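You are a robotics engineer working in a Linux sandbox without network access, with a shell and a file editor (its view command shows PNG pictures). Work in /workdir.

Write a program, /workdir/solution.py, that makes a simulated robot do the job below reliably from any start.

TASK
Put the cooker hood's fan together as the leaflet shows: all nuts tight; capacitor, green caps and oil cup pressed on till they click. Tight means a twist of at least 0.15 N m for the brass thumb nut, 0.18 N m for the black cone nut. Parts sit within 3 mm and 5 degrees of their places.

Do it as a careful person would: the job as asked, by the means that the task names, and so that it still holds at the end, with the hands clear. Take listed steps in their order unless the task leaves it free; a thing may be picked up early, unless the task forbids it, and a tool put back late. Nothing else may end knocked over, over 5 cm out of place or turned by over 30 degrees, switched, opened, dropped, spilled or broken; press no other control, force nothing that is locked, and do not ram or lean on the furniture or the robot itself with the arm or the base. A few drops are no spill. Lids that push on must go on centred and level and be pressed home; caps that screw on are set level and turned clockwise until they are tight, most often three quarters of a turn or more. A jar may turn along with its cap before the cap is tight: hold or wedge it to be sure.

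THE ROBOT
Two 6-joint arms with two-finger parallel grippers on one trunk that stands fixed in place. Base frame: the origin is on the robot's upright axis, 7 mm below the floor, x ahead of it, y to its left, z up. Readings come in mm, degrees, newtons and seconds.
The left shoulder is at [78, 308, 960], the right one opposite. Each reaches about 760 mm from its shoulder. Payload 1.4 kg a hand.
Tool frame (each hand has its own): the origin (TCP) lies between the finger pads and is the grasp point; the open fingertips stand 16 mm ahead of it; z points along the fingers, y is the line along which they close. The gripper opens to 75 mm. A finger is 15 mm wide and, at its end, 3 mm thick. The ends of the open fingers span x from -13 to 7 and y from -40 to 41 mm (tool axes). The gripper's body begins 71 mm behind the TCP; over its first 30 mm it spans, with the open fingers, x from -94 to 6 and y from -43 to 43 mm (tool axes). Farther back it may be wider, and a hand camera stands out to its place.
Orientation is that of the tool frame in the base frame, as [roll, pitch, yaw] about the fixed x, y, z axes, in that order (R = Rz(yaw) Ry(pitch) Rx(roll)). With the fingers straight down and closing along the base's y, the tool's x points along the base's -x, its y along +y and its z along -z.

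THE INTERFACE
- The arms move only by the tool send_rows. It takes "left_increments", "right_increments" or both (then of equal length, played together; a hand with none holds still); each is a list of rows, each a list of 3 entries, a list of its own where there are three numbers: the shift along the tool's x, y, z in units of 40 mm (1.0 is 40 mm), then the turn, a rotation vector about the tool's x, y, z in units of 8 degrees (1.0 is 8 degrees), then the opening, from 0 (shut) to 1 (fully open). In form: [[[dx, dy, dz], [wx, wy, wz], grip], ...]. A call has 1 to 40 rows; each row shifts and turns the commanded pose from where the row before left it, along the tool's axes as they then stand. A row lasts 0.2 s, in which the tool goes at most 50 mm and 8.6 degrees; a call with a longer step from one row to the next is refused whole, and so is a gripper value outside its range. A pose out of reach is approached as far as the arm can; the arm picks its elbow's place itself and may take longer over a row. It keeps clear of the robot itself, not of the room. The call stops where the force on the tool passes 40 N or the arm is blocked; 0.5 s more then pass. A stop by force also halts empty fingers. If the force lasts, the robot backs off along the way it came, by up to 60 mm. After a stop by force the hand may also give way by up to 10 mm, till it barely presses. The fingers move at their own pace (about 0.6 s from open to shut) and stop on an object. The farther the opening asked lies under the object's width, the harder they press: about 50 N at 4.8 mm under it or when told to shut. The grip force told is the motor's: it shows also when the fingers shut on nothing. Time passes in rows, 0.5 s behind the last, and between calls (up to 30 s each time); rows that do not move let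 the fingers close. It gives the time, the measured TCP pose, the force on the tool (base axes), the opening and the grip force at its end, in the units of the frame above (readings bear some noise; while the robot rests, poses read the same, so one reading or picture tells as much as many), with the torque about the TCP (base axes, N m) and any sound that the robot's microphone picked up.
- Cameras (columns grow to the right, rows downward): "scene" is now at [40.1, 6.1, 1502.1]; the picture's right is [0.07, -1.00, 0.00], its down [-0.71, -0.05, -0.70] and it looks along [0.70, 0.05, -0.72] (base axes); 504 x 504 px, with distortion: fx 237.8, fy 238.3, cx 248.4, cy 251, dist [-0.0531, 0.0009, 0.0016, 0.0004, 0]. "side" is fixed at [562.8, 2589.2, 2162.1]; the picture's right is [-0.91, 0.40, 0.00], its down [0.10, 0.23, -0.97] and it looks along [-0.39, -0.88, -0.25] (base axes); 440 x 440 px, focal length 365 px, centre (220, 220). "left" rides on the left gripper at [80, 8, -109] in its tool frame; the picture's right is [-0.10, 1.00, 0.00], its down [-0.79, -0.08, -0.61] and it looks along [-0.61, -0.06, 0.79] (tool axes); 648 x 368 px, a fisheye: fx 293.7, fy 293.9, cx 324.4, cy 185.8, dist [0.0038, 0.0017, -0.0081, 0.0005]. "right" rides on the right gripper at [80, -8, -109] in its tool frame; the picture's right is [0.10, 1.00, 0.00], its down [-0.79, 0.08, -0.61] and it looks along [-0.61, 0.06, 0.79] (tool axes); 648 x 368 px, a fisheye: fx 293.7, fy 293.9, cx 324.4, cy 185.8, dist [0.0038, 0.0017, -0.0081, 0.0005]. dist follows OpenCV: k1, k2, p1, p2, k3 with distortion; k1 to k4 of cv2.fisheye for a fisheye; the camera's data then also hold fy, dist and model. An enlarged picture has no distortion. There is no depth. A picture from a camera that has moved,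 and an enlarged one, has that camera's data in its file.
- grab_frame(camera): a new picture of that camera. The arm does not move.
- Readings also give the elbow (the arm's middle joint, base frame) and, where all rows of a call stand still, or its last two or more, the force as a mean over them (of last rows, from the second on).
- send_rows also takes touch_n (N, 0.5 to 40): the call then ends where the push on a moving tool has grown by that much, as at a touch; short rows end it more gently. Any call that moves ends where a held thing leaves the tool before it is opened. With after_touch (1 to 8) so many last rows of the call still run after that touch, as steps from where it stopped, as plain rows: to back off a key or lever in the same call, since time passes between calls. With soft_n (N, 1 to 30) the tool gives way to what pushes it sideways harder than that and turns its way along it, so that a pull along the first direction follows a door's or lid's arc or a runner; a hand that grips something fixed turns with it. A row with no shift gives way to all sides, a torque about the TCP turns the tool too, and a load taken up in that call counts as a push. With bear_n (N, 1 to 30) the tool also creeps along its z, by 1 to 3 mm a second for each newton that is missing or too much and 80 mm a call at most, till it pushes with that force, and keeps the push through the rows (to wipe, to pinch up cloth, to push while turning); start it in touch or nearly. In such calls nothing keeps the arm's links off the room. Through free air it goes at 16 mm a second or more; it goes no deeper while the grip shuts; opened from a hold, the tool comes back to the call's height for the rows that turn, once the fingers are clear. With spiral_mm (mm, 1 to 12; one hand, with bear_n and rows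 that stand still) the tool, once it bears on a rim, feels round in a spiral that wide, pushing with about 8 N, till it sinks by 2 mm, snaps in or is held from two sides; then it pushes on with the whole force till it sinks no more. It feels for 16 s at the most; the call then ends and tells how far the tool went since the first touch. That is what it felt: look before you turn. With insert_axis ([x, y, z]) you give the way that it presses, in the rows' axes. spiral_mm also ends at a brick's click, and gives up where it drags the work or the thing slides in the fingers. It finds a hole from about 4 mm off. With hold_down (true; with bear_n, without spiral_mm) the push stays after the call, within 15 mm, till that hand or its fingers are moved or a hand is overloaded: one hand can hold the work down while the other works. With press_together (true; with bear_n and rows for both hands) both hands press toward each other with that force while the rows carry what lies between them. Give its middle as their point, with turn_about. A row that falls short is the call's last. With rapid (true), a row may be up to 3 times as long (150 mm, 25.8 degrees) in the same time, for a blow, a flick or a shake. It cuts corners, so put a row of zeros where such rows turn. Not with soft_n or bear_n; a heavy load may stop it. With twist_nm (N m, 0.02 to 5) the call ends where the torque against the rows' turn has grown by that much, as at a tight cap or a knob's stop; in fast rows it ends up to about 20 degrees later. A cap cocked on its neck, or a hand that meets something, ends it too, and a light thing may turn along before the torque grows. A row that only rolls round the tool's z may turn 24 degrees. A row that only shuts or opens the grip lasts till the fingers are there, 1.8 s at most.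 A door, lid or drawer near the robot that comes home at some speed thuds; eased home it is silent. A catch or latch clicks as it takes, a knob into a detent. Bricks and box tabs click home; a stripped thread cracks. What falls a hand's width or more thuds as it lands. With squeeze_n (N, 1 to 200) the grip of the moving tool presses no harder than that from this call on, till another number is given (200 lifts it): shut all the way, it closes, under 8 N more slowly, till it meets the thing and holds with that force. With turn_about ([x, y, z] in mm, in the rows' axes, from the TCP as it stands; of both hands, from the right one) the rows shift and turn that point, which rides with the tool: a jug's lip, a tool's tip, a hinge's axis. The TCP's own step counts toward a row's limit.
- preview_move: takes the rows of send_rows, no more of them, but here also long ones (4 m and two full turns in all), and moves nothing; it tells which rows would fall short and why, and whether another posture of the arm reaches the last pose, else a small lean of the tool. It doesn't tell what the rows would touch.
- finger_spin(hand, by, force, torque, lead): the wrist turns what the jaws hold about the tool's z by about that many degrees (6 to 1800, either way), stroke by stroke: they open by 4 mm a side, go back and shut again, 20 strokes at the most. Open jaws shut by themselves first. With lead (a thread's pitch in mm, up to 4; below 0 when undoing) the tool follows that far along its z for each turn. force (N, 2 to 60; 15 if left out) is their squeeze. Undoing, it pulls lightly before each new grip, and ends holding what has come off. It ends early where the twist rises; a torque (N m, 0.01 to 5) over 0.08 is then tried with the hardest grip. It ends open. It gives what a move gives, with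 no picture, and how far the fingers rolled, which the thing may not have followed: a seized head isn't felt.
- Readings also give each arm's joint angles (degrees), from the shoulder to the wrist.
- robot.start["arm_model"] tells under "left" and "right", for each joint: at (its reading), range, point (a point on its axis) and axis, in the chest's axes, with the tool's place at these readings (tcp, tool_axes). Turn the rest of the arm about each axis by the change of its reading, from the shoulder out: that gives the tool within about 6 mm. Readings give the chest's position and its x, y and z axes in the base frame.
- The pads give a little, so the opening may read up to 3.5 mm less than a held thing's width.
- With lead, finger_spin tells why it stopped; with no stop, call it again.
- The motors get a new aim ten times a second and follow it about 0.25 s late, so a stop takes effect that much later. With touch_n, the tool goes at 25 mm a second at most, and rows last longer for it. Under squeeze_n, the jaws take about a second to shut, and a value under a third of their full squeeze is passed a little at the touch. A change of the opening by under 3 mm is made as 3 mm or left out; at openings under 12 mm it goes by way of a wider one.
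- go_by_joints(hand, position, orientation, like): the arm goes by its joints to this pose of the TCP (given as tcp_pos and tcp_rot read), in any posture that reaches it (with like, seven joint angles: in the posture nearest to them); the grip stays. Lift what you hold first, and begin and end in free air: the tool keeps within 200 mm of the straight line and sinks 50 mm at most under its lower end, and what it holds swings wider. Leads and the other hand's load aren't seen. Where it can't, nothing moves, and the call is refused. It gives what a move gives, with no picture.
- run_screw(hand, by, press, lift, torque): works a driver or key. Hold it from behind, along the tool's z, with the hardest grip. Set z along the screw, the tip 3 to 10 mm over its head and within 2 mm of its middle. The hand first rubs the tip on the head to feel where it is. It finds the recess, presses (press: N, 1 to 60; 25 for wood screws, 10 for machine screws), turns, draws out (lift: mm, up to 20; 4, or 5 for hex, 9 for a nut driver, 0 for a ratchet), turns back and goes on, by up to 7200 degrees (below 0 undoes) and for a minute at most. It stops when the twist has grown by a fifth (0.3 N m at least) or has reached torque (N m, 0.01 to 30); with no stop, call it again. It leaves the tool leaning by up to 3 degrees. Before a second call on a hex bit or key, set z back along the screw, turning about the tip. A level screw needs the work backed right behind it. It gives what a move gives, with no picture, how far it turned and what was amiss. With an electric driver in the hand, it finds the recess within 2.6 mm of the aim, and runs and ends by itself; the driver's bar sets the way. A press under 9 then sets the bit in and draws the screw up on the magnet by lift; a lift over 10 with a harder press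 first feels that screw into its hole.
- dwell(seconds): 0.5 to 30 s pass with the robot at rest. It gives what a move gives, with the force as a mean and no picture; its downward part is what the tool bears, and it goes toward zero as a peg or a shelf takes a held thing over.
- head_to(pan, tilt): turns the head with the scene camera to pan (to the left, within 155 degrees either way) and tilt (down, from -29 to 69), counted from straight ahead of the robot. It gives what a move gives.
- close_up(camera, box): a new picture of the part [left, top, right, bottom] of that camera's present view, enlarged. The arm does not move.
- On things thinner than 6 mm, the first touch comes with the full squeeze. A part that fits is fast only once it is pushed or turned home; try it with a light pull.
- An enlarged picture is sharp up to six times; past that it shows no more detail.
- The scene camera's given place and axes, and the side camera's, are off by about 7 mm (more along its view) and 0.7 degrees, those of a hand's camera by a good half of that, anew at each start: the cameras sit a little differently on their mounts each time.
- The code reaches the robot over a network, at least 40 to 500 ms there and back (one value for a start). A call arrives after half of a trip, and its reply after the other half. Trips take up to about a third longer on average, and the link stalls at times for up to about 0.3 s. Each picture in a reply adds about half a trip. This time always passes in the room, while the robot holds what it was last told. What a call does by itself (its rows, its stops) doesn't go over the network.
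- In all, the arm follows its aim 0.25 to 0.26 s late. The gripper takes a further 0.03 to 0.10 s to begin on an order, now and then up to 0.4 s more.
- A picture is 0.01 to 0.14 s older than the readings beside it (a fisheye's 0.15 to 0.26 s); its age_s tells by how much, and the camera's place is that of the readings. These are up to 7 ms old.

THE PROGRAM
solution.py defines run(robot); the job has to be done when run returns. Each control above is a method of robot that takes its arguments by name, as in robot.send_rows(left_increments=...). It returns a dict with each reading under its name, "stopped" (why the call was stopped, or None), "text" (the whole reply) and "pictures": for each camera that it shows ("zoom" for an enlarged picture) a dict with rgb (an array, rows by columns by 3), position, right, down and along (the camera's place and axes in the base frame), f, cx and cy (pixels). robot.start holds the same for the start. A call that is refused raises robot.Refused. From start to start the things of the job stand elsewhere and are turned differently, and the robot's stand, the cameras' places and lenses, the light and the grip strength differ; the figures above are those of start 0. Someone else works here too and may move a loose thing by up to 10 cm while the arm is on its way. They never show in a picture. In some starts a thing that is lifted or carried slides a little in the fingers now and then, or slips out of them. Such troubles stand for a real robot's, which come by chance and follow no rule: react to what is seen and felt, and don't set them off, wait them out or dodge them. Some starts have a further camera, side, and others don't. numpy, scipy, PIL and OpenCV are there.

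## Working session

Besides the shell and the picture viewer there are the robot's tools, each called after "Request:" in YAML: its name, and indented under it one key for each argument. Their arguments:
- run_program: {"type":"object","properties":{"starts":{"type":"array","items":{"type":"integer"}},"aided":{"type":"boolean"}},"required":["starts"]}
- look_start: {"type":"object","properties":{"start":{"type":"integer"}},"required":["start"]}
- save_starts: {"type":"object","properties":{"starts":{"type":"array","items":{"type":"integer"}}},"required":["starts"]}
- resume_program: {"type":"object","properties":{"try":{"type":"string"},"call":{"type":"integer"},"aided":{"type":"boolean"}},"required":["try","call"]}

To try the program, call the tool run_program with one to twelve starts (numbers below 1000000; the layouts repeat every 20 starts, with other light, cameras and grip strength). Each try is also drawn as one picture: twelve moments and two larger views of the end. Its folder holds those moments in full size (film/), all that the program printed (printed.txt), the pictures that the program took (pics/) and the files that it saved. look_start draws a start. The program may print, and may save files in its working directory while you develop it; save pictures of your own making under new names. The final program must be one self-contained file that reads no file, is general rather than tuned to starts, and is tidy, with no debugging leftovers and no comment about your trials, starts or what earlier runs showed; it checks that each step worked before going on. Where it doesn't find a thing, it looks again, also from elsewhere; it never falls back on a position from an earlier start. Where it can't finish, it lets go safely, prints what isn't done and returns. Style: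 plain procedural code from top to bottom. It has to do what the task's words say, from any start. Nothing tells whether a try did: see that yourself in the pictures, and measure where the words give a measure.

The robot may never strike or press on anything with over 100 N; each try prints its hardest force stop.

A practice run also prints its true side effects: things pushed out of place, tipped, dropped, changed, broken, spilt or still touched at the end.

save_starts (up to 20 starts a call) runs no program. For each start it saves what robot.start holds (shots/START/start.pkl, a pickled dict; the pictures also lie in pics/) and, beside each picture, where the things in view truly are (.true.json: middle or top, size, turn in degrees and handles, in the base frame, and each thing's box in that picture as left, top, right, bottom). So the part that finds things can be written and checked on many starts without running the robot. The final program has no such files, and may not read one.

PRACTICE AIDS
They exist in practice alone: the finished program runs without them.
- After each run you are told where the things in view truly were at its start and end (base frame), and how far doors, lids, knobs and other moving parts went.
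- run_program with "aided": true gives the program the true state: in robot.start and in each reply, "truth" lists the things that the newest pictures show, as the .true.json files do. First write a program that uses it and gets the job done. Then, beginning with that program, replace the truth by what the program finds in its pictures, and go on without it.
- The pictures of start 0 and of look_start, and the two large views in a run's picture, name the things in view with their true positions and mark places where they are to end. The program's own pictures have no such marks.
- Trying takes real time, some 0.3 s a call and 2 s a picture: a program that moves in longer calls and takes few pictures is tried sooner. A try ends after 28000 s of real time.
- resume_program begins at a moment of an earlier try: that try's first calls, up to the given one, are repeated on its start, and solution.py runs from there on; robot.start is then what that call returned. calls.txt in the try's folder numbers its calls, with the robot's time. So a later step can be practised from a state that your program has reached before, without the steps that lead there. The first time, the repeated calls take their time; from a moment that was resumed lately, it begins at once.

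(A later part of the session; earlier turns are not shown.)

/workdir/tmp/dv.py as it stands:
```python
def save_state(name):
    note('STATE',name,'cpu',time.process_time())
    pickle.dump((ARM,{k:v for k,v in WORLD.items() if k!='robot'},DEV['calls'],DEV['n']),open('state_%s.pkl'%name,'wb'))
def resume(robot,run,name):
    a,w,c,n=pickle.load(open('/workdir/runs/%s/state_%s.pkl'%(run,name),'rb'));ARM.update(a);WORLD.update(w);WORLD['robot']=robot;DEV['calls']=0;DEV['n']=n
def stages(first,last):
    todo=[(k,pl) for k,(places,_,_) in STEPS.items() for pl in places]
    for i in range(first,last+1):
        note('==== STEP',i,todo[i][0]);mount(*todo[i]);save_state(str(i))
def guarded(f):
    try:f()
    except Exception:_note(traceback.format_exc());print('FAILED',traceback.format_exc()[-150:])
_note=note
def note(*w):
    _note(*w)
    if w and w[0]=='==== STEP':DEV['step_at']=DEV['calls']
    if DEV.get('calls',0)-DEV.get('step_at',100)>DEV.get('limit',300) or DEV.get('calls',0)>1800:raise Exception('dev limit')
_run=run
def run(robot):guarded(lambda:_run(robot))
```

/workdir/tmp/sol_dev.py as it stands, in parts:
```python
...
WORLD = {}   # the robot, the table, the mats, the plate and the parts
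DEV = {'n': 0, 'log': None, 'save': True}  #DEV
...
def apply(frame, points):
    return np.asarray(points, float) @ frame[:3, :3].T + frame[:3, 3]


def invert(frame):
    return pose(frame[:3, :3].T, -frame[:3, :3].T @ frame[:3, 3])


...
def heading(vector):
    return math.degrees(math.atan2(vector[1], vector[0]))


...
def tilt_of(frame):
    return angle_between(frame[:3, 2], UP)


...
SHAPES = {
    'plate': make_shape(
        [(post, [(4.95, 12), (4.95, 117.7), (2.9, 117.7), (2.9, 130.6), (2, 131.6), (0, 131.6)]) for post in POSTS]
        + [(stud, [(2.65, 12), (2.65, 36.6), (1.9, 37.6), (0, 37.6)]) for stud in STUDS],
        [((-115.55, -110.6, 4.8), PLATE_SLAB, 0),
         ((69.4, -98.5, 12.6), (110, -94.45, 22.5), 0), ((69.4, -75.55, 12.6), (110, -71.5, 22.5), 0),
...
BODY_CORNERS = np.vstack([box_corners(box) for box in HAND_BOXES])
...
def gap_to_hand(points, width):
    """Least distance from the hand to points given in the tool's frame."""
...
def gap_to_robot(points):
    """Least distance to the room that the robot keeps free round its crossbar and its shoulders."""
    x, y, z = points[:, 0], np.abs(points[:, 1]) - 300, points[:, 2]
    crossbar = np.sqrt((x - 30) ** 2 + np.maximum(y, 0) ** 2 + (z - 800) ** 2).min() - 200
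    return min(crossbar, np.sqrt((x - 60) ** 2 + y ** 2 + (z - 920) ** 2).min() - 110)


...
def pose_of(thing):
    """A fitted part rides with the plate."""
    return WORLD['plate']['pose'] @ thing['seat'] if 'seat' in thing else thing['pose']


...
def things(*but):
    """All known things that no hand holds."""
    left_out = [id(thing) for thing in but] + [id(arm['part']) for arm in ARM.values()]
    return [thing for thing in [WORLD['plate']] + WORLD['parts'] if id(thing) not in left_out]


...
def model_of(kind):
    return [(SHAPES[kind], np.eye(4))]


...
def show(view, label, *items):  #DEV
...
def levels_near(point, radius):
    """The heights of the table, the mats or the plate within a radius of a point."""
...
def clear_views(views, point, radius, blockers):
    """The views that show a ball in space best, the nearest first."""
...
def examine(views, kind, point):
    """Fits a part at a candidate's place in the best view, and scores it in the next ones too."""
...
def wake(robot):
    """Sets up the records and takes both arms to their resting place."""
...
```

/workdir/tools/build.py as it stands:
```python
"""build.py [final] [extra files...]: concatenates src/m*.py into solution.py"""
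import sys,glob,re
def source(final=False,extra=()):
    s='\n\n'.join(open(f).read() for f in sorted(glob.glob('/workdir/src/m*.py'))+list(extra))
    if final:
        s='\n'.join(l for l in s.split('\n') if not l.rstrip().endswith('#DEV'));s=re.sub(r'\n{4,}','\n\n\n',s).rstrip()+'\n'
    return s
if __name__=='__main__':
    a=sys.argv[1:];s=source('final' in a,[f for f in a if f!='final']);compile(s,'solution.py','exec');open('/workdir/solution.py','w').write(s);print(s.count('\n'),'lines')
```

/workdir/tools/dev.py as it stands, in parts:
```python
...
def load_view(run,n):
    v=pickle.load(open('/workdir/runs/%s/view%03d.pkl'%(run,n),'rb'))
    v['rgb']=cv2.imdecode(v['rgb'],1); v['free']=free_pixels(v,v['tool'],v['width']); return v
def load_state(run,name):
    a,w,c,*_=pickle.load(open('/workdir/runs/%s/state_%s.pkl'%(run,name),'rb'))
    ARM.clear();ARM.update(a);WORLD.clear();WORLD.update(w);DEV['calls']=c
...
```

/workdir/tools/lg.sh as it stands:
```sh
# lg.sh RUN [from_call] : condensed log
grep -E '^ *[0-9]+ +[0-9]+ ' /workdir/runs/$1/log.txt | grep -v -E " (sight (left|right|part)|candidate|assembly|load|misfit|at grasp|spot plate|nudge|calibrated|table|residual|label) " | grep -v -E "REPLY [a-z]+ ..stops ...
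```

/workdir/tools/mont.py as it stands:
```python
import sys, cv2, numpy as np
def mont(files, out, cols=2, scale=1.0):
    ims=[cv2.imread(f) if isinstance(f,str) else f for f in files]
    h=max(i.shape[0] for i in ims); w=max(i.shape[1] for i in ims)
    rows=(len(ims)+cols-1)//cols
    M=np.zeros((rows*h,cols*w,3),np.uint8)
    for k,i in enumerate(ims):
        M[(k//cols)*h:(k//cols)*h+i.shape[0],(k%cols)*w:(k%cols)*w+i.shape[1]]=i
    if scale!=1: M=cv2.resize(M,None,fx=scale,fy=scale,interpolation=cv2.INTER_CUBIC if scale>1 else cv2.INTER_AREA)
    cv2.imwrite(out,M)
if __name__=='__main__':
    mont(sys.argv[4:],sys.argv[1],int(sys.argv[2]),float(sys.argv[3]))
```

```bash
cd /workdir && cat > tmp/x.py <<'EOF'
import re
def short(robot,rows):
    t=robot.preview_move(left_increments=rows)['text']
    return re.findall(r'short by ([\d.]+) mm and ([\d.]+)',t)[-1:]
def S(*v):return [list(v),[0,0,0],1]
def T(*v):return [[0,0,0],list(v),1]
def main(robot):
    wake(robot)
    vs=(0,0.001,0.0015,0.002,0.003,0.0033,0.005,0.007,0.008,0.009,0.0096,0.011,0.013,0.015,0.016,0.02,0.03,0.05)
    note('shift',[(v,short(robot,[S(-v,0,0)]*39+[S(-10,0,0)])) for v in vs])
    note('big',[(v,short(robot,[S(-0.5-v,0,0),S(0.5,0,0)]*19+[S(-10,0,0)])) for v in vs])
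    note('one',[(v,short(robot,[S(-10-39*v,0,0)])) for v in vs])
    note('turn',[(v,short(robot,[T(0,0,v)]*39+[T(0,0,17)])) for v in vs])
    note('lever',[(v,short(robot,[S(0,6,0)]+[T(0,0,v)]*37+[S(0,-6,0),S(-10,0,0)])) for v in vs])
    note('lever1',[(v,short(robot,[S(0,6,0)]+[T(0,0,37*v)]+[S(0,-6,0),S(-10,0,0)])) for v in vs])
def run(robot):guarded(lambda:main(robot))
EOF
python3 tools/build.py tmp/dv.py tmp/x.py
```

```text
2478 lines
```

Request:
run_program:
  starts: [100]

```text
start 100: the program ran to its end; ended at 30 s after 114 calls; force stops 0; side effects: none; picture: runs/037_start100/film.png
truly, at the start (base frame, mm): fan back plate middle [544.0, 72.0, 799.0], turned -88.0 degrees; fan motor middle [473.0, -179.0, 781.0], turned -84.0 degrees; rubber mount middle [342.0, 222.0, 740.0], turned -1.0 degrees; rubber mount middle [308.0, 516.0, 740.0], turned 102.0 degrees; rubber mount middle [396.0, 344.0, 750.0], turned 98.0 degrees; white shaft spacer middle [420.0, -320.0, 750.0], turned -28.0 degrees; fan impeller middle [618.0, -148.0, 765.0], turned 107.0 degrees; fan housing middle [526.0, 424.0, 805.0], turned -84.0 degrees; grease guard middle [686.0, -360.0, 765.0], turned -135.0 degrees; brass thumb nut middle [357.0, 481.0, 753.0], turned -172.0 degrees; brass thumb nut middle [444.0, 562.0, 743.0], turned -107.0 degrees; brass thumb nut middle [380.0, 442.0, 753.0], turned 92.0 degrees; black cone nut middle [416.0, -430.0, 753.0], turned -109.0 degrees; green push cap middle [408.0, 195.0, 742.0], turned 5.0 degrees; green push cap middle [638.0, 298.0, 753.0], turned -145.0 degrees; green push cap middle [320.0, 377.0, 743.0], turned 121.0 degrees
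truly, at the end (base frame, mm): fan back plate middle [544.0, 72.0, 799.0], turned -88.0 degrees; fan motor middle [473.0, -179.0, 781.0], turned -84.0 degrees; rubber mount middle [342.0, 222.0, 740.0], turned -1.0 degrees; rubber mount middle [308.0, 516.0, 740.0], turned 102.0 degrees; rubber mount middle [396.0, 344.0, 750.0], turned 98.0 degrees; white shaft spacer middle [420.0, -320.0, 750.0], turned -28.0 degrees; fan impeller middle [618.0, -148.0, 765.0], turned 107.0 degrees; fan housing middle [526.0, 424.0, 805.0], turned -84.0 degrees; grease guard middle [686.0, -360.0, 765.0], turned -135.0 degrees; brass thumb nut middle [357.0, 481.0, 753.0], turned -172.0 degrees; brass thumb nut middle [444.0, 562.0, 743.0], turned -107.0 degrees; brass thumb nut middle [380.0, 442.0, 753.0], turned 92.0 degrees; black cone nut middle [416.0, -430.0, 753.0], turned -109.0 degrees; green push cap middle [408.0, 195.0, 742.0], turned 5.0 degrees; green push cap middle [638.0, 298.0, 753.0], turned -145.0 degrees; green push cap middle [320.0, 377.0, 743.0], turned 121.0 degrees
```

```bash
cd /workdir && cat runs/037_start100/log.txt | tr -d "'[]" | sed 's/, (/:(/g; s/)):(/; /g; s/:(/ /g'
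```

```text
  11    6 shift (0 261.0, 0.0; 0.001 261.0, 0.0; 0.0015 267.0, 0.0; 0.002 267.0, 0.0; 0.003 267.0, 0.0; 0.0033 267.0, 0.0; 0.005 271.0, 0.0; 0.007 274.0, 0.0; 0.008 274.0, 0.0; 0.009 279.0, 0.0; 0.0096 279.0, 0.0; 0.011 279.0, 0.0; 0.013 281.0, 0.0; 0.015 287.0, 0.0; 0.016 287.0, 0.0; 0.02 295.0, 0.0; 0.03 311.0, 0.0; 0.05 341.0, 0.0))
  11    6 big (0 267.0, 0.0; 0.001 267.0, 0.0; 0.0015 268.0, 0.0; 0.002 268.0, 0.0; 0.003 268.0, 0.0; 0.0033 268.0, 0.0; 0.005 270.0, 0.0; 0.007 271.0, 0.0; 0.008 271.0, 0.0; 0.009 271.0, 0.0; 0.0096 271.0, 0.0; 0.011 271.0, 0.0; 0.013 276.0, 0.0; 0.015 278.0, 0.0; 0.016 278.0, 0.0; 0.02 280.0, 0.0; 0.03 290.0, 0.0; 0.05 306.0, 0.0))
  11    6 one (0 261.0, 0.0; 0.001 265.0, 0.0; 0.0015 265.0, 0.0; 0.002 266.0, 0.0; 0.003 268.0, 0.0; 0.0033 268.0, 0.0; 0.005 271.0, 0.0; 0.007 274.0, 0.0; 0.008 276.0, 0.0; 0.009 277.0, 0.0; 0.0096 278.0, 0.0; 0.011 279.0, 0.0; 0.013 282.0, 0.0; 0.015 284.0, 0.0; 0.016 288.0, 0.0; 0.02 294.0, 0.0; 0.03 309.0, 0.0; 0.05 341.0, 0.0))
  11    6 turn (0 1.0, 5.0; 0.001 1.0, 6.0; 0.0015 1.0, 6.0; 0.002 2.0, 6.0; 0.003 2.0, 6.0; 0.0033 2.0, 7.0; 0.005 2.0, 7.0; 0.007 1.0, 8.0; 0.008 1.0, 8.0; 0.009 1.0, 8.0; 0.0096 1.0, 9.0; 0.011 2.0, 9.0; 0.013 2.0, 9.0; 0.015 2.0, 10.0; 0.016 2.0, 10.0; 0.02 2.0, 11.0; 0.03 2.0, 14.0; 0.05 1.0, 21.0))
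  11    6 lever (0 262.0, 0.0; 0.001 261.0, 0.0; 0.0015 261.0, 0.0; 0.002 260.0, 0.0; 0.003 260.0, 0.0; 0.0033 259.0, 0.0; 0.005 257.0, 0.0; 0.007 251.0, 0.0; 0.008 251.0, 0.0; 0.009 251.0, 0.0; 0.0096 250.0, 0.0; 0.011 249.0, 0.0; 0.013 247.0, 0.0; 0.015 241.0, 0.0; 0.016 241.0, 0.0; 0.02 237.0, 0.0; 0.03 221.0, 0.0; 0.05 194.0, 0.0))
  11    6 lever1 (0 268.0, 0.0; 0.001 267.0, 0.0; 0.0015 267.0, 0.0; 0.002 265.0, 0.0; 0.003 262.0, 0.0; 0.0033 262.0, 0.0; 0.005 262.0, 0.0; 0.007 260.0, 0.0; 0.008 259.0, 0.0; 0.009 257.0, 0.0; 0.0096 256.0, 0.0; 0.011 255.0, 0.0; 0.013 250.0, 0.0; 0.015 248.0, 0.0; 0.016 247.0, 0.0; 0.02 240.0, 0.0; 0.03 229.0, 0.0; 0.05 200.0, 0.0))
```

```bash
cd /workdir && f() { sh tools/lg.sh 034_start$1 $2 $3 | grep -v -E "lined up [012]|STATE|back |weight|closed|PICK" | sed -E "s/ \{'left.*//" | cut -c1-110; echo; }; f 105 799 1024 | grep -v TURN; f 113 308 410; f 113 927 1085 | grep -v "TURN [0-9] "; f 114 1028 1181; f 110 1001 1040; f 110 1290 1303; f 101 1010 1026
```

```text
801 inspect thumb nut left 232 0.58 2.69 [-2.37 1.19 2.77]
801 PLAN thumb nut (9, 'left', (195, 12, 0), -30)
818 inspect thumb nut left 235 0.59 0.94 [8.05 -12.21 -1.07]
818 PLAN thumb nut (9, 'left', (120, 12, 0), 45)
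835 inspect thumb nut left 238 0.03 86.23 [1.77 1.57 0.75]
843 inspect thumb nut left 242 0.62 89.76 [-0.98 0.62 1.57]
843 PLAN thumb nut None
858 SET DOWN left [259.37 452.86 763.44] 90.0
867 inspect thumb nut left 247 0.61 89.75 [-0.27 -0.91 -1.01]
867 PLAN thumb nut (44, 'left', (180, 54, 0), 0)
912 lined up 3 10.06 [-3.4 -9.25 4.52 -0.37 15.24 0.05]
915 LANDED thumb nut 258 [-3.56 -9.95 7.39 1.24 16.06 0.08] [-3.12 -7.79 8.14] [-2.7 -2.3 5.6]
944 lined up 3 4.1 [-1.96 -2.47 -2.52 2.47 6.56 0.01]
947 LANDED thumb nut 265 [-0.19 -2.56 1.68 4.18 6.13 0.01] [0.72 -0.56 2.29] [0.4 -1.7 5.9]
952 SEAT thumb nut 267 0.68 [53.65 -31.05 34.14] 0.46
952 STROKE left 21 704 496
955 SEAT thumb nut 269 0.57 [53.49 -31.12 34.6 ] 1.7
957 SEAT thumb nut 270 0.65 [53.62 -31.21 34.32] 1.42
982 SEAT thumb nut 271 0.57 [53.36 -31.03 32.38] 1.7
1001 SEAT thumb nut 272 0.61 [53.78 -31.26 29.78] 1.67
1012 REPLY left ['stopped in row 31 (left hand): the torque grew by the amount asked; the commanded pose is no
1015 SEAT thumb nut 273 0.56 [53.75 -31.07 28.21] 1.79
1020 REPLY left ['stopped in row 13 (left hand): the torque grew by the amount asked; the commanded pose is no
1023 SEAT thumb nut 274 0.58 [53.96 -31.21 28.16] 1.85
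1024 ==== STEP 8 spacer

309 inspect rubber mount left 113 0.68 89.82 [0.19 -0.84 -0.04]
309 PLAN rubber mount None
320 SET DOWN left [408.21 154.5 761.66] 90.0
329 inspect rubber mount left 118 0.83 90.16 [0.19 4.84 1.38]
329 PLAN rubber mount None
337 SET DOWN left [400.89 162.54 761.65] 90.0
346 inspect rubber mount left 123 0.96 90.08 [0.08 2.48 1. ]
346 PLAN rubber mount None
359 SET DOWN right [414.63 -421.61 753.91] 13.0
368 inspect rubber mount right 128 0.8 0.41 [1.25 0.05 -1.38]
368 PLAN rubber mount (0, 'right', (345, 12, 0), -225)
397 LANDED rubber mount 138 [1.44 0.24 2.95 0.61 0.52 -0. ] [-1.6 -1.1 5. ]
399 bear 5 [0.1 0.2 9.9] [1.92 0.75 4.3 0.24 0.29 -0. ] 17.5
404 SEAT rubber mount 140 0.09 [53.72 -31.52 35.03] 4.13
404 NOT SECURED rubber mount

928 inspect cone nut right 268 0.54 0.56 [-0.66 -0.85 2.25]
928 PLAN cone nut (5, 'right', (330, 18, 0), -210)
951 LANDED cone nut 276 [-0.79 -0.52 -0.22 1.02 -3.55 -0. ] [0.03 -0.04 -1.05] [0.5 -0.1 0.2]
964 LANDED cone nut 280 [-0.11 -0.32 0.13 1.78 -3.48 -0. ] [0.11 -0.19 -0.07] [1.2 0.8 2.4]
980 LANDED cone nut 285 [-7.99 -4.69 -1.96 -4.83 7.3 0.02] [-6.08 -3.59 -3.36] [-0.7 0. 3.6]
991 LANDED cone nut 289 [0.25 -0.02 -0.69 1.32 -3.63 -0. ] [0.07 -0.12 -0.51] [2.2 0.7 1. ]
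1011 LANDED cone nut 295 [0.15 -0.37 1.16 -0.96 -0.23 0.01] [0.2 -0.35 1.12] [2.4 0.8 6.2]
1016 SEAT cone nut 297 0.7 [-0.28 -0.22 95.55] 0.46
1016 STROKE right 15 592 376
1019 SEAT cone nut 299 0.54 [-0.45 -0.98 95.31] 0.87
1021 SEAT cone nut 300 0.58 [-0.34 -0.87 95.61] 1.48
1026 REPLY right ['stops so far: 1, the hardest at 306 N', 'stopped in row 5 (right hand): the torque grew by 
1029 SEAT cone nut 301 0.55 [-0.32 -0.71 94.82] 0.59
1034 REPLY right ['stops so far: 1, the hardest at 306 N', 'stopped in row 6 (right hand): the torque grew by 
1037 SEAT cone nut 302 0.6 [-0.34 -0.65 94.84] 0.69
1040 SEAT cone nut 303 0.57 [-0.31 -0.74 93.98] 0.67
1041 REPLY right ['stops so far: 1, the hardest at 306 N', 'stopped in row 11 (right hand): the torque grew by
1044 SEAT cone nut 304 0.53 [-0.24 -0.55 93.94] 0.47
1051 SEAT cone nut 305 0.58 [-0.23 -0.4 91.78] 0.39
1054 REPLY right ['stops so far: 1, the hardest at 306 N', 'stopped in row 7 (right hand): the torque grew by 
1057 SEAT cone nut 306 0.55 [-0.44 -0.76 90.87] 1.32
1059 TURN 10 25.5 [-1.78 1.45 1.22 0.46 0.07 -0.65] [0.09 0.22 0.05] 
1062 REPLY right ['stops so far: 1, the hardest at 306 N', 'stopped in row 8 (right hand): the torque grew by 
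1063 TURN 11 26.9 [-2.12 2.85 -0.69 0.69 -1.35 170.19] [-0.32 0.96 0.05] stopped in row 8 (right hand): the to
1065 SEAT cone nut 307 0.55 [-0.47 -0.96 89.83] 1.36
1066 TURN 12 26.6 [-1.22 0.96 -0.18 0.07 0. -0.32] [0.33 -0.34 0. ] 
1068 REPLY right ['stops so far: 1, the hardest at 306 N', 'stopped in row 7 (right hand): the torque grew by 
1069 TURN 13 25.5 [-2.56 3.17 -0.52 0.43 -0.38 166.14] [-0.18 0.2 0.06] stopped in row 7 (right hand): the tor
1071 SEAT cone nut 308 0.61 [-0.41 -0.89 89.07] 1.05
1074 TURN 14 26.9 [-1.63 2.12 0.83 0.48 0.06 -0.08] [0.27 -0.56 0.06] 
1076 REPLY right ['stops so far: 1, the hardest at 306 N', 'stopped in row 7 (right hand): the torque grew by 
1077 TURN 15 26.9 [-2.4 3.7 -0.24 0.02 -0.36 157.43] [-0.51 0.64 0.08] stopped in row 7 (right hand): the torq
1079 SEAT cone nut 309 0.64 [-0.41 -0.81 88.39] 1.11
1081 REPLY right ['stops so far: 1, the hardest at 306 N', 'stopped in row 17 (right hand): the torque grew by
1082 TURN 16 26.9 [-2.48 4.3 0.28 0.56 -0.09 174.62] [-0.12 0.42 0.05] stopped in row 17 (right hand): the tor
1084 SEAT cone nut 310 0.62 [-0.49 -0.88 88.1 ] 0.88
1085 ==== STEP 11 housing

1121 inspect housing left 339 0.69 0.35 [-1.14 -1.13 0.86]
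1121 PLAN housing (53, 'left', (0, 48, 1), 0)
1136 SET DOWN left [378.49 573.33 752. ] 0.0
1145 inspect housing left 344 0.73 0.38 [1.27 1.44 -3.53]
1145 PLAN housing (33, 'left', (0, 12, -1), 0)
1174 LANDED housing 354 [0.5 -0.36 8.13 -0.04 -1.97 -0.1 ] [-1.4 -0.1 -3.5]
1176 bear 5 [1. -1.4 2.6] [1.43 -1.08 13.71 0.31 -0.2 -0.09] 3.4
1181 SEAT housing 356 0.69 [-0.58 -0.25 12.44] 0.19
1181 ==== STEP 12 green cap

1001 ==== STEP 11 housing
1004 inspect housing left 269 0.73 0.31 [0.07 -2.6 0.55]
1004 PLAN housing None
1015 SET DOWN left [490.82 369.6 752.1 ] 0.0
1016 REPLY left ['stopped in row 6 (left hand): the held thing left the tool; the commanded pose is now the me
1017 LOST housing 0.0 3.1
1018 NO PATH left [-3.19 19.35 107.4 7.18 83.99 -4.8 ] [1.41 11.16 82.67 67.59 105.17 63.68]
1018 NO PATH left [-3.19 19.35 107.4 7.18 83.99 -4.8 ] [-13.64 5.06 98.23 56.03 92.89 -16.52]
1018 NO PATH left [-3.19 19.35 107.4 7.18 83.99 -4.8 ] [9.93 23.3 72.73 76.26 104.2 32.41]
1019 inspect housing left 273 0.31 10.57 [60.24 2.82 -32.11]
1027 inspect housing left 277 0.74 0.35 [-0.38 -1.37 0.16]
1027 PLAN housing (49, 'left', (105, 54, -1), 0)

1290 REPLY right ['heard: snap']
1290 bear 20 [2.3 0.1 22.2] [3.73 0.09 19.54 0.22 -0.34 -0. ] 45.1
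1292 CENTRE [1.9 -0.19 0. -0. 0. 0. ]
1294 CENTRE [1.88 -0.2 0. -0. 0. 0. ]
1296 CENTRE [1.87 -0.2 0. -0. 0. 0. ]
1302 SEAT oil cup 362 0.81 [-0.05 -2.18 153.22] 0.3

1015 LANDED oil cup 304 [0.32 0.51 12.84 1.9 -1.42 -0. ] [-1.7 -0.6 3.5]
1017 bear 8 [0.9 1. 15.2] [1.48 0.25 14.92 0.48 0.34 -0. ] 44.8
1018 REPLY right ['heard: snap']
1018 bear 14 [2.7 0.6 20.7] [3.96 1.75 19.41 0.86 -0.25 -0. ] 44.8
1020 CENTRE [0.21 1.3 0. 0. 0. -0. ]
1025 SEAT oil cup 307 0.7 [0.99 0.28 153.12] 0.41
```

```bash
cd /workdir && grep "candidate housing" runs/034_start114/log.txt | sed -E 's/ +/ /g' | head -20; grep -E "^ *[0-9]+ +(80[1-9]|81[0-9]|82[0-9]|83[0-5]) " runs/034_start105/log.txt | grep -v -E "nudge|PLAN" | sed -E 's/ +/ /g' | cut -c1-120;  grep -h " closed " runs/034_start*/log.txt | awk '{w=$(NF-1); n=$NF; if (w<n-4.5 || w>n+2.5 || w<0.6) print}'; python3 tools/mont.py /tmp/m.jpg 4 0.5 runs/034_start105/v{232,233,234,235,236,237,257,258}.jpg
```

```text
 176 102 candidate housing [522. 564. 848.] 0.3 0.38 11.51
 176 102 candidate housing [634. 128. 848.] 0.09 0.22 1.38
 176 102 candidate housing [346. 256. 848.] 0.08 0.11 0.49
 252 148 candidate housing [524. 564. 848.] 0.29 0.33 10.64
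 252 148 candidate housing [422. 246. 848.] 0.08 0.11 0.73
 252 148 candidate housing [640. 112. 848.] 0.08 0.21 0.61
 296 170 candidate housing [516. 470. 848.] 0.3 0.27 7.88
 296 170 candidate housing [612. -90. 848.] 0.07 0.3 0.14
2058 1073 candidate housing [522. 562. 848.] 0.29 0.31 4.44
2058 1073 candidate housing [632. 30. 848.] 0.09 0.19 7.07
2058 1073 candidate housing [328. 258. 848.] 0.09 0.15 1.65
2122 1119 candidate housing [530. 572. 848.] 0.3 0.71 0.54
2122 1119 candidate housing [634. 136. 848.] 0.1 0.19 3.37
2122 1119 candidate housing [328. 256. 848.] 0.09 0.17 1.84
1724 801 inspect thumb nut left 232 0.58 2.69 [-2.37 1.19 2.77]
1724 801 PICK left thumb nut (195, 12, 0) [302.56 467.83 755.5 ]
1729 803 sight part 233 0.6 [-0.14 1.57 0.54 3.17 2.31 1.06]
1740 809 sight part 234 0.59 [ 0.47 -1.02 -0.07 -0.6 0.45 0.54]
1748 813 at grasp [ 6.48 -7.93 0.32 -0.11 -0.93 8.71]
1750 814 closed thumb nut 0.0 22
1758 818 inspect thumb nut left 235 0.59 0.94 [ 8.05 -12.21 -1.07]
1758 818 PICK left thumb nut (120, 12, 0) [310.82 455.88 754.88]
1765 820 sight part 236 0.6 [-0.34 1.31 0.35 2.7 0.42 2.43]
1776 826 sight part 237 0.51 [ 0.14 -0.11 -0.16 -0.21 -0.09 1.34]
1784 830 at grasp [ 5.77 -5.84 0.5 0.59 -1.34 7.83]
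1785 831 closed thumb nut 0.0 22
1793 835 inspect thumb nut left 238 0.03 86.23 [1.77 1.57 0.75]
 503  332 closed rubber mount 0.0 20
 540  353 closed rubber mount 0.0 20
 576  373 closed rubber mount 0.0 20
1750  814 closed thumb nut 0.0 22
1785  831 closed thumb nut 0.0 22
2386 1203 closed green cap 0.0 18.0
2629 1348 closed green cap 10.8 16
2654 1359 closed green cap 0.0 16
```

```bash
cd /workdir && grep -h -E "inspect (housing|motor|impeller|grease)" runs/034_start*/log.txt | sed -E 's/ +/ /g' | cut -c1-100; sh tools/lg.sh 034_start105 513 560 | cut -c1-110;  python3 - <<'EOF'
import sys; sys.path.insert(0,'/workdir/tools')
from dev import *
load_state('034_start105','6')
for p in WORLD['parts']: print(p['kind'],pose_of(p)[:3,3].round(),round(tilt_of(pose_of(p))),round(heading(pose_of(p)[:3,0])),end='; ')
print()
ims=[]
for n in (233,234,236,237):
    v=load_view('034_start105',n); print(n,v['q'].round(1),v['tool'][:3,3].round(1),v['camera'][:3,3].round(),v['width'],[(p['kind'],round(gap_to_hand(apply(invert(v['tool'])@pose_of(p),SHAPES[p['kind']]['skin']),v['width']),1)) for p in things() if p['kind']=='housing'], gap_to_robot(apply(v['tool'],BODY_CORNERS)))
EOF
python3 tools/mont.py /tmp/m2.jpg 2 1 runs/034_start105/film/0[78]*.png
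```

```text
 464 290 inspect motor right 104 0.68 0.12 [ 0.84 -0.26 -0.88]
1424 648 inspect impeller right 189 0.64 0.16 [ -0.12 -10.07 0.1 ]
1713 762 inspect housing left 222 0.75 0.24 [ 0.3 0.49 -0.18]
1983 950 inspect grease guard right 281 0.56 10.11 [-1.31 -0.2 1.3 ]
 258 120 inspect motor right 51 0.71 0.02 [ 1.4 -1.09 0.36]
 842 479 inspect motor right 160 0.69 0.28 [-1.27 -0.51 -2.09]
2315 1059 inspect impeller right 286 0.66 0.02 [0.49 2.13 0.51]
2649 1181 inspect housing left 317 0.74 0.33 [ 0.28 0.97 -0.24]
2691 1205 inspect housing left 322 0.8 0.21 [-2.27 -0.52 -2.88]
3042 1419 inspect grease guard right 385 0.63 8.02 [1.29 2.32 0.83]
3233 1544 inspect grease guard right 421 0.6 0.19 [ 0.37 -1.54 -1.84]
 818 416 inspect motor right 136 0.69 0.11 [ 0.75 -0.55 1.33]
2144 882 inspect impeller right 233 0.67 0.03 [0.07 1.21 0.38]
2488 1004 inspect housing left 269 0.73 0.31 [ 0.07 -2.6 0.55]
2516 1019 inspect housing left 273 0.31 10.57 [ 60.24 2.82 -32.11]
2535 1027 inspect housing left 277 0.74 0.35 [-0.38 -1.37 0.16]
2860 1214 inspect grease guard right 335 0.69 0.36 [ 0.62 -0. 0.68]
 712 442 inspect motor right 156 0.7 0.23 [-0.69 -0.56 -0.76]
1759 863 inspect impeller right 246 0.67 0.3 [-0.39 -0.95 1.14]
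1778 874 inspect impeller right 248 0.14 8.69 [-7.35 0.05 7.96]
1793 882 inspect impeller right 252 0.44 7.0 [-4.34 2.28 2.69]
1806 890 inspect impeller right 256 0.56 6.18 [-3.56 -0.03 1.81]
2225 1088 inspect housing left 311 0.79 0.24 [-0.23 0.7 0.07]
 580 397 inspect motor right 145 0.69 0.19 [ 0.74 -1. 0.32]
1662 869 inspect impeller right 251 0.71 0.22 [0.46 0.01 0.4 ]
2132 1121 inspect housing left 339 0.69 0.35 [-1.14 -1.13 0.86]
2169 1145 inspect housing left 344 0.73 0.38 [ 1.27 1.44 -3.53]
2396 1310 inspect grease guard right 396 0.76 0.45 [-2.46 2.03 2.45]
515 inspect thumb nut left 172 0.51 10.11 [0.13 -1.23 4.62]
515 PLAN thumb nut (11, 'left', (150, 12, 0), 90) {'left': 4, 'right': 3} 60.63
515 PICK left thumb nut (150, 12, 0) [243.96 432.53 755.77]
519 inspect thumb nut left 174 0.03 90.33 [10.54 12.56 -0.24]
527 inspect thumb nut left 178 0.57 2.26 [-0.58 -0.37 2.32]
527 PLAN thumb nut (6, 'left', (60, 12, 0), 180) {'left': 4, 'right': 3} 64.21
527 PICK left thumb nut (60, 12, 0) [266.49 537.9 746.23]
536 closed thumb nut 20.5 22
538 STATE held538 cpu 64.6
549 lined up 0 0.17 [-0.5 0.34 -2.11 0.09 -0.22 0. ]
552 LANDED thumb nut 186 [0.51 -0.49 2.32 0.17 0.81 -0. ] [-0.09 -0.2 3.06] [0.8 -0.1 7.3]
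557 SEAT thumb nut 188 0.59 [-0.34 62.25 35.31] 2.32
557 STROKE right 15 712 648
housing [450. 502. 755.] 0 3; motor [417.  68. 767.] 0 -20; impeller [ 551. -105.  753.] 0 -5; grease guard [ 665. -330.  750.] 8 -1; oil cup [ 501. -404.  750.] 14 1; capacitor [485. 172. 755.] 0 100; cone nut [ 342. -293.  748.] 3 -45; spacer [ 404. -354.  753.] 0 0; thumb nut [305. 467. 753.] 0 0; thumb nut [356.  58. 771.] 0 -80; rubber mount [356.  58. 755.] 0 -170; rubber mount [438. 127. 755.] 0 115; rubber mount [456.  20. 755.] 0 -125; green cap [578. 253. 749.] 90 89; green cap [456. 290. 753.] 0 0; green cap [329. 276. 752.] 0 0; thumb nut [457.  21. 771.] 0 -80; 
233 [-37.9  17.1 127.   32.8  99.6  67.5] [301.1 469.4 806.2] [322. 370. 903.] 34.5 [('housing', np.float64(18.2))] 78.27666068342995
234 [-36.6  21.8 128.8  26.6 104.2  65.9] [295.6 474.3 777.6] [317. 369. 867.] 34.5 [('housing', np.float64(14.8))] 71.22661339124295
236 [-34.   19.5 124.1  39.2 104.5  83.8] [304.8 462.  803.8] [354. 367. 894.] 34.0 [('housing', np.float64(17.7))] 84.86223029992209
237 [-32.9  23.4 126.6  32.3 106.1  84.6] [305.8 461.6 776.7] [354. 363. 864.] 34.0 [('housing', np.float64(17.5))] 79.51026708992998
```

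View /tmp/m.jpg

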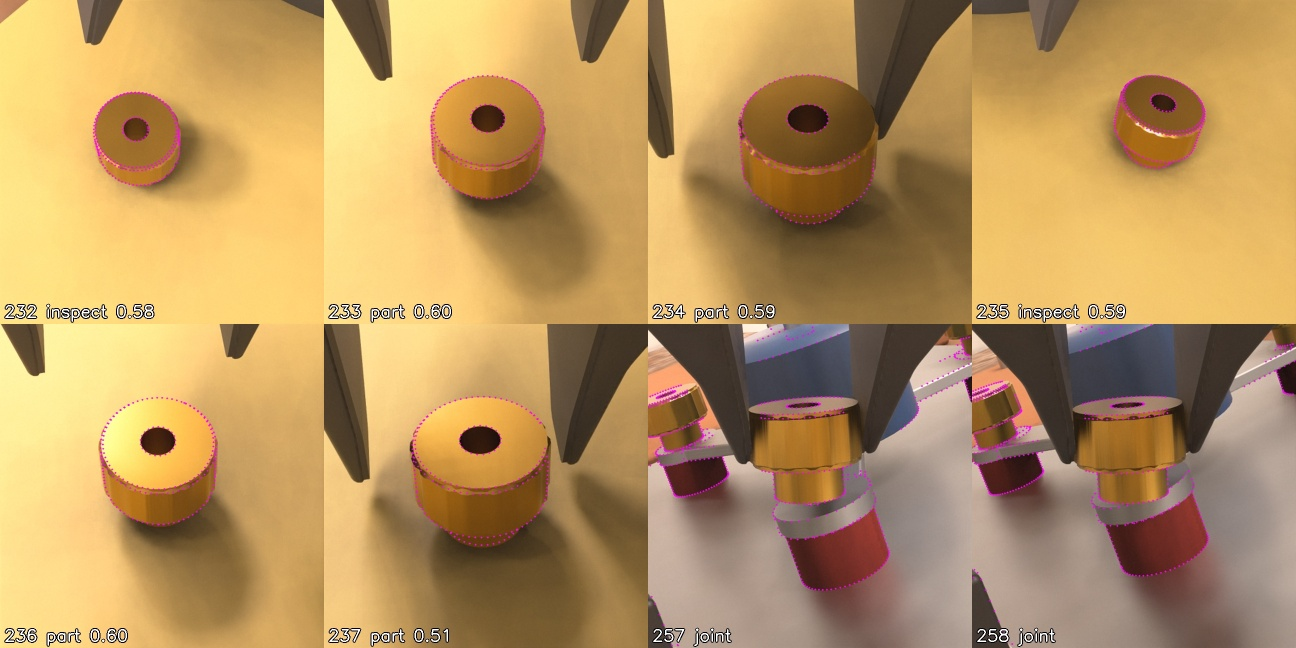

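```bash
cd /workdir
cat > tools/u32.py <<'EOF'
from dev import *
run='034_start114'
load_state(run,'stock')
views=[load_view(run,n) for n in range(23,46)]
ims=[]
for pt in ([522,564,848],[530,572,848]):
    part,score=examine(views,'housing',np.array(pt,float))
    vs=clear_views(views,np.array(pt,float),78,[])[:3]
    print(score,DEV['examined'][1],part['pose'][:3,3],tilt_of(part['pose']),heading(part['pose'][:3,0]),levels_near(part['pose'][:3,3],2),WORLD['table'])
    ims+=[show(v,'',(model_of('housing'),part['pose'])) for v in vs]
load_state(run,'10')
cv2.imwrite('/tmp/m.jpg',cv2.resize(np.vstack([np.hstack(ims[:3]),np.hstack(ims[3:])]),None,fx=.65,fy=.65))
EOF
cd tools; python3 u32.py; sed -n 90,146p ../src/m6_calibrate.py; cat ../src/m8d_plate.py
```

```text
0.354849273203309 [np.float64(0.2891922412542491), np.float64(0.3757111886957414), np.float64(0.3996443896599365)] [552.14 584.56 748.77] 11.18144729385729 -2.017088710992208 [752.] 741.9996120028123
0.7185411308606408 [np.float64(0.6534897528326915), np.float64(0.7276917996358023), np.float64(0.7744418401134285)] [579.51 593.74 751.22] 0.2476314179609895 -21.416917712483677 [752.] 741.9996120028123
    """A move high over the table, for when nothing is known of what stands on it."""
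    follow(hand, paced(hand, [ARM[hand]['q'], np.array(q, float)], 42))


def first_sight_of_plate():
    for slew, wrist, hand in itertools.product((30, 8, 52, -15), (68, 55, 82), SIDE):
        swing_to(OTHER[hand], HOME)
        swing_to(hand, [slew, -15, 100, wrist, 90, 0])
        view = take_view(hand, FISHEYE_CENTRE, 184)
        found = spot_plate(view)
        note('spot plate', hand, view['n'], found['score'])  #DEV
        if found['score'] > 0.55:
            show(view, 'first', (model_of('plate'), found['pose']))  #DEV
            WORLD['plate']['pose'] = found['pose']
            return hand, view['q'], invert(view['camera']) @ found['pose']
    raise RuntimeError('the back plate was not found')


def is_lofty(hand, q):
    """Whether the hand stays over the tallest part, short of the leaflet and away from the other hand."""
    corners = apply(tool_at(hand, q), np.vstack([BODY_CORNERS, (0, 0, FINGER_TIP)]))
    return (corners[:, 2].min() > WORLD['table'] + 175 and corners[:, 0].max() < WORLD['plate']['pose'][0, 3] + 60
            and corners[:, 0].min() > 110 and -110 < (SIDE[hand] * corners[:, 1]).min()
            and np.abs(corners[:, 1]).max() < 540)


def calibrate():
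    """Looks at the plate from many postures to learn where the hands and cameras really are."""
    sights = [first_sight_of_plate()]
    adjust_calibration(sights)
    for hand in (sights[0][0], OTHER[sights[0][0]]):
        swing_to(OTHER[hand], HOME)
        visited = []
        for _ in range(18):
            known = sum(sight[0] == hand for sight in sights)
            if known == 11:
                break
            options = viewpoints(hand, apply(WORLD['plate']['pose'], 35 * UP), 290, 520, 120, 28 if known > 1 else 5)
            options.sort(key=lambda q: -min([length((q - old) * (2, 1, 1, 1, 1.3, 0.8)) for old in visited],
                                            default=-abs(q[5]) - abs(q[4] - 90)))
            goal = next((q for q in options if q[2] > 48 and is_lofty(hand, q)
                         and tool_at(hand, (q + ARM[hand]['q']) / 2)[2, 3] > WORLD['table'] + 190), None)
            if goal is None:
                continue
            visited.append(goal)
            swing_to(hand, goal)
            view = photograph(hand, apply(WORLD['plate']['pose'], 45 * UP), 165 if known > 1 else 210)
            found = sight_plate(view, 7 if known == 0 else 5 if known < 4 else 3)
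            note('sight', hand, view['n'], found['score'], goal, difference(found['pose'], WORLD['plate']['pose']))  #DEV
            show(view, 'sight %.2f' % found['score'], (model_of('plate'), found['pose']))  #DEV
            if found['score'] > 0.5:
                sights.append((hand, view['q'], invert(view['camera']) @ found['pose']))
                adjust_calibration(sights)
        if known < 6:
            raise RuntimeError('the %s arm could not be calibrated' % hand)
    DEV['sights'] = sights  #DEV
    note('calibrated', *DEV['cal'], '\n', ARM['left']['calibration'].ravel(), '\n', ARM['right']['calibration'].ravel(), WORLD['plate']['pose'][:3, 3])  #DEV
# ------------------------------------------------- pulling the plate within reach

def plate_track(handle, shift):
    """The poses through which the plate goes, turning as it trails, when this point of it is pulled."""
    frames = [WORLD['plate']['pose']]
    for _ in range(3):
        lever = frames[-1][:3, :2] @ handle
        turn = rot_z(math.degrees(np.cross(lever, shift / 3)[2] / (lever @ lever + 125 ** 2)))
        frames.append(shifted(turned_about(frames[-1], frames[-1][:3, 3] + lever, turn), shift / 3))
    return frames[1:]


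def in_the_way(frames):
    """The loose parts that the plate would sweep on this track."""
    def is_near(part, frame, margin):
        points = apply(invert(frame) @ part['pose'], SHAPES[part['kind']]['skin'])
        return (np.abs(points) < PLATE_SLAB + margin)[:, :2].all(axis=1).any()

    return [part for part in loose() if any(is_near(part, *at) for at in zip(frames, (4, 8, 12)))]


def plate_cost(frame, margin):
    """How badly the plate lies there: too far or too near, askew, or close to a mat or the table's edge."""
    skin = SHAPES['plate']['skin']
    rim = apply(frame, skin[skin[:, 2] < 5])
    gaps = [(np.abs(apply(invert(mat), rim)) - corner)[:, :2].max(axis=1).min() for mat, corner in WORLD['mats']]
    gaps.append(apply(invert(WORLD['bench']), rim)[:, 0].min() - WORLD['edge'])
    askew = (heading((invert(WORLD['bench']) @ frame)[:3, 0]) + 45) % 90 - 45
    strain = sum(max(0, length((frame[:3, 3] - shoulder(hand))[:2]) - 410) ** 2 for hand in SIDE) / 200
    strain += max(0, 405 - frame[0, 3]) ** 2 / 15
    return strain + sum(max(0, margin - gap) ** 2 for gap in gaps) / 2 + askew ** 2 / 10


def handle_grasp(handle, shift):
    """The best hand and pose of the tool, as low as can be, for a pull on a post or stud; or None."""
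    options = []
    for height in (32, 45, 60) if handle in POSTS else (24,):
        point = apply(WORLD['plate']['pose'], (*handle, height))
        others, own = obstacles(WORLD['plate'], *fitted(), near=point), obstacles(near=point)
        for hand, azimuth, tilt in itertools.product(SIDE, AZIMUTHS, UPRIGHT_TILTS):
            axes = rot_z(azimuth) @ rot_y(-tilt) @ FINGERS_DOWN
            tools = [pose(axes, point - axes @ (PAD + back * UP)) for back in (0, 20, 40)]
            taking = posture_cost(hand, tools, 30, own, 6)
            leaving = taking and posture_cost(hand, [shifted(tool, shift) for tool in tools], 30, others, 6)
            if leaving:
                options.append((taking + leaving + height + 0.3 * abs(tilt - 36), hand, tools[0]))
    return min(options, key=lambda option: option[0])[1:] if options else None


def pull_plate(handle, shift):
    """Slides the plate by one of its posts or studs; tells whether a hand could get at that."""
    plate, grasp = WORLD['plate'], handle_grasp(handle, shift)
    if grasp is None:
        return False
    hand, tool = grasp
    grip, backward = invert(plate['pose']) @ tool, pose(np.eye(3), -40 * UP)
    note('PULL', hand, grip[:3, 3], 180 - tilt_of(tool), shift, difference(plate_track(handle, shift)[-1], plate['pose'])); before = plate['pose']  #DEV
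    ARM[hand]['opening'] = 30
    if not travel(hand, joints_for(hand, tool @ backward)):
        return False
    if not sight_widely(hand):
        return search_for_plate(hand)
    glide(hand, plate['pose'] @ grip)
    trim(hand, plate['pose'] @ grip)
    set_jaws(hand, 0)
    start = tool_now(hand)
    bear_along(hand, shifted(start, shift), 5 * unit(shift), 7)
    relax(hand)
    plate['pose'] = plate_track(handle, (tool_now(hand) - start)[:3, 3] * (1, 1, 0))[-1]
    set_jaws(hand, 30)
    glide(hand, tool_now(hand) @ backward)
    pivot = apply(plate['pose'], (*handle, 0))
    if not find_plate(hand, [turned_about(plate['pose'], pivot, rot_z(yaw)) for yaw in range(-30, 31, 2)], 6):
        search_for_plate(hand)
    note('pulled', difference(plate['pose'], before))  #DEV
    return True


def find_plate(hand, guesses, sway):
    """Looks for the plate within some sway mm of each of these poses."""
    plate = WORLD['plate']
    view = photograph(hand, middle_of(plate), 200 + 4 * sway)
    model = model_of('plate') + [(SHAPES[part['kind']], part['seat']) for part in fitted()]
    blockers, doubt = blockers_for(hand, plate, *fitted()), spread(sway, sway, 1, 0.3, 0.3, 3)
    guesses = sorted([align(view, model, guess, doubt, blockers) for guess in guesses], key=lambda guess: -guess[1])
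    fits = [fit(view, model, guess, doubt, blockers, widths=(8, 5, 3.5, 2.5, 1.5, 1)) for guess, _ in guesses[:6]]
    found = max(fits, key=lambda other: other['score'])
    show(view, 'plate %.2f' % found['score'], (model, found['pose'], blockers))  #DEV
    note('find plate', view['n'], found['score'])  #DEV
    if found['score'] > 0.45:
        plate['pose'] = found['pose']
    return found['score'] > 0.45


def search_for_plate(hand):
    """Looks at the plate from afar, and round its place if it is not there; tells whether it has been moved."""
    plate = WORLD['plate']
    for _ in range(4):
        go_and_look(hand, middle_of(plate), 330, plate, *fitted())
        if sight_widely(hand):
            return False
        frame, steps = plate['pose'], range(-100, 101, 40)
        if find_plate(hand, [frame @ pose(rot_z(yaw), (x, y, 0))
                             for x, y, yaw in itertools.product(steps, steps, range(-30, 31, 5))], 15):
            return True
    raise RuntimeError('the back plate was lost')


def bring_plate():
    """Clears the plate's way and pulls it to where the hands can work on it from above."""
    shifts = [WORLD['bench'][:3, :2] @ (-depth, across) for depth in range(0, 121, 15) for across in range(-24, 25, 8)]
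    stuck, barred = [], []
    for _ in range(10):
        level_plate()
        frame = WORLD['plate']['pose']
        pulls = [(plate_cost(frame, 0) - 22, None, None, [])]
        for handle, shift in itertools.product(set(POSTS + STUDS) - set(barred), shifts):
            if length(shift) > 25 and angle_between(frame[:3, :2] @ handle, shift) < 70:
                track = plate_track(handle, shift)
                parts = in_the_way(track)
                cost = plate_cost(track[-1], 18) + 0.05 * length(shift) + sum(25 + 999 * (id(part) in stuck) for part in parts)
                pulls.append((cost, handle, shift, parts))
        _, handle, shift, parts = min(pulls, key=lambda pull: pull[0])
        if handle is None:
            break
        if parts:
            stuck += [] if move_away(parts[0]) else [id(parts[0])]
        elif not pull_plate(handle, shift):
            barred.append(handle)
```

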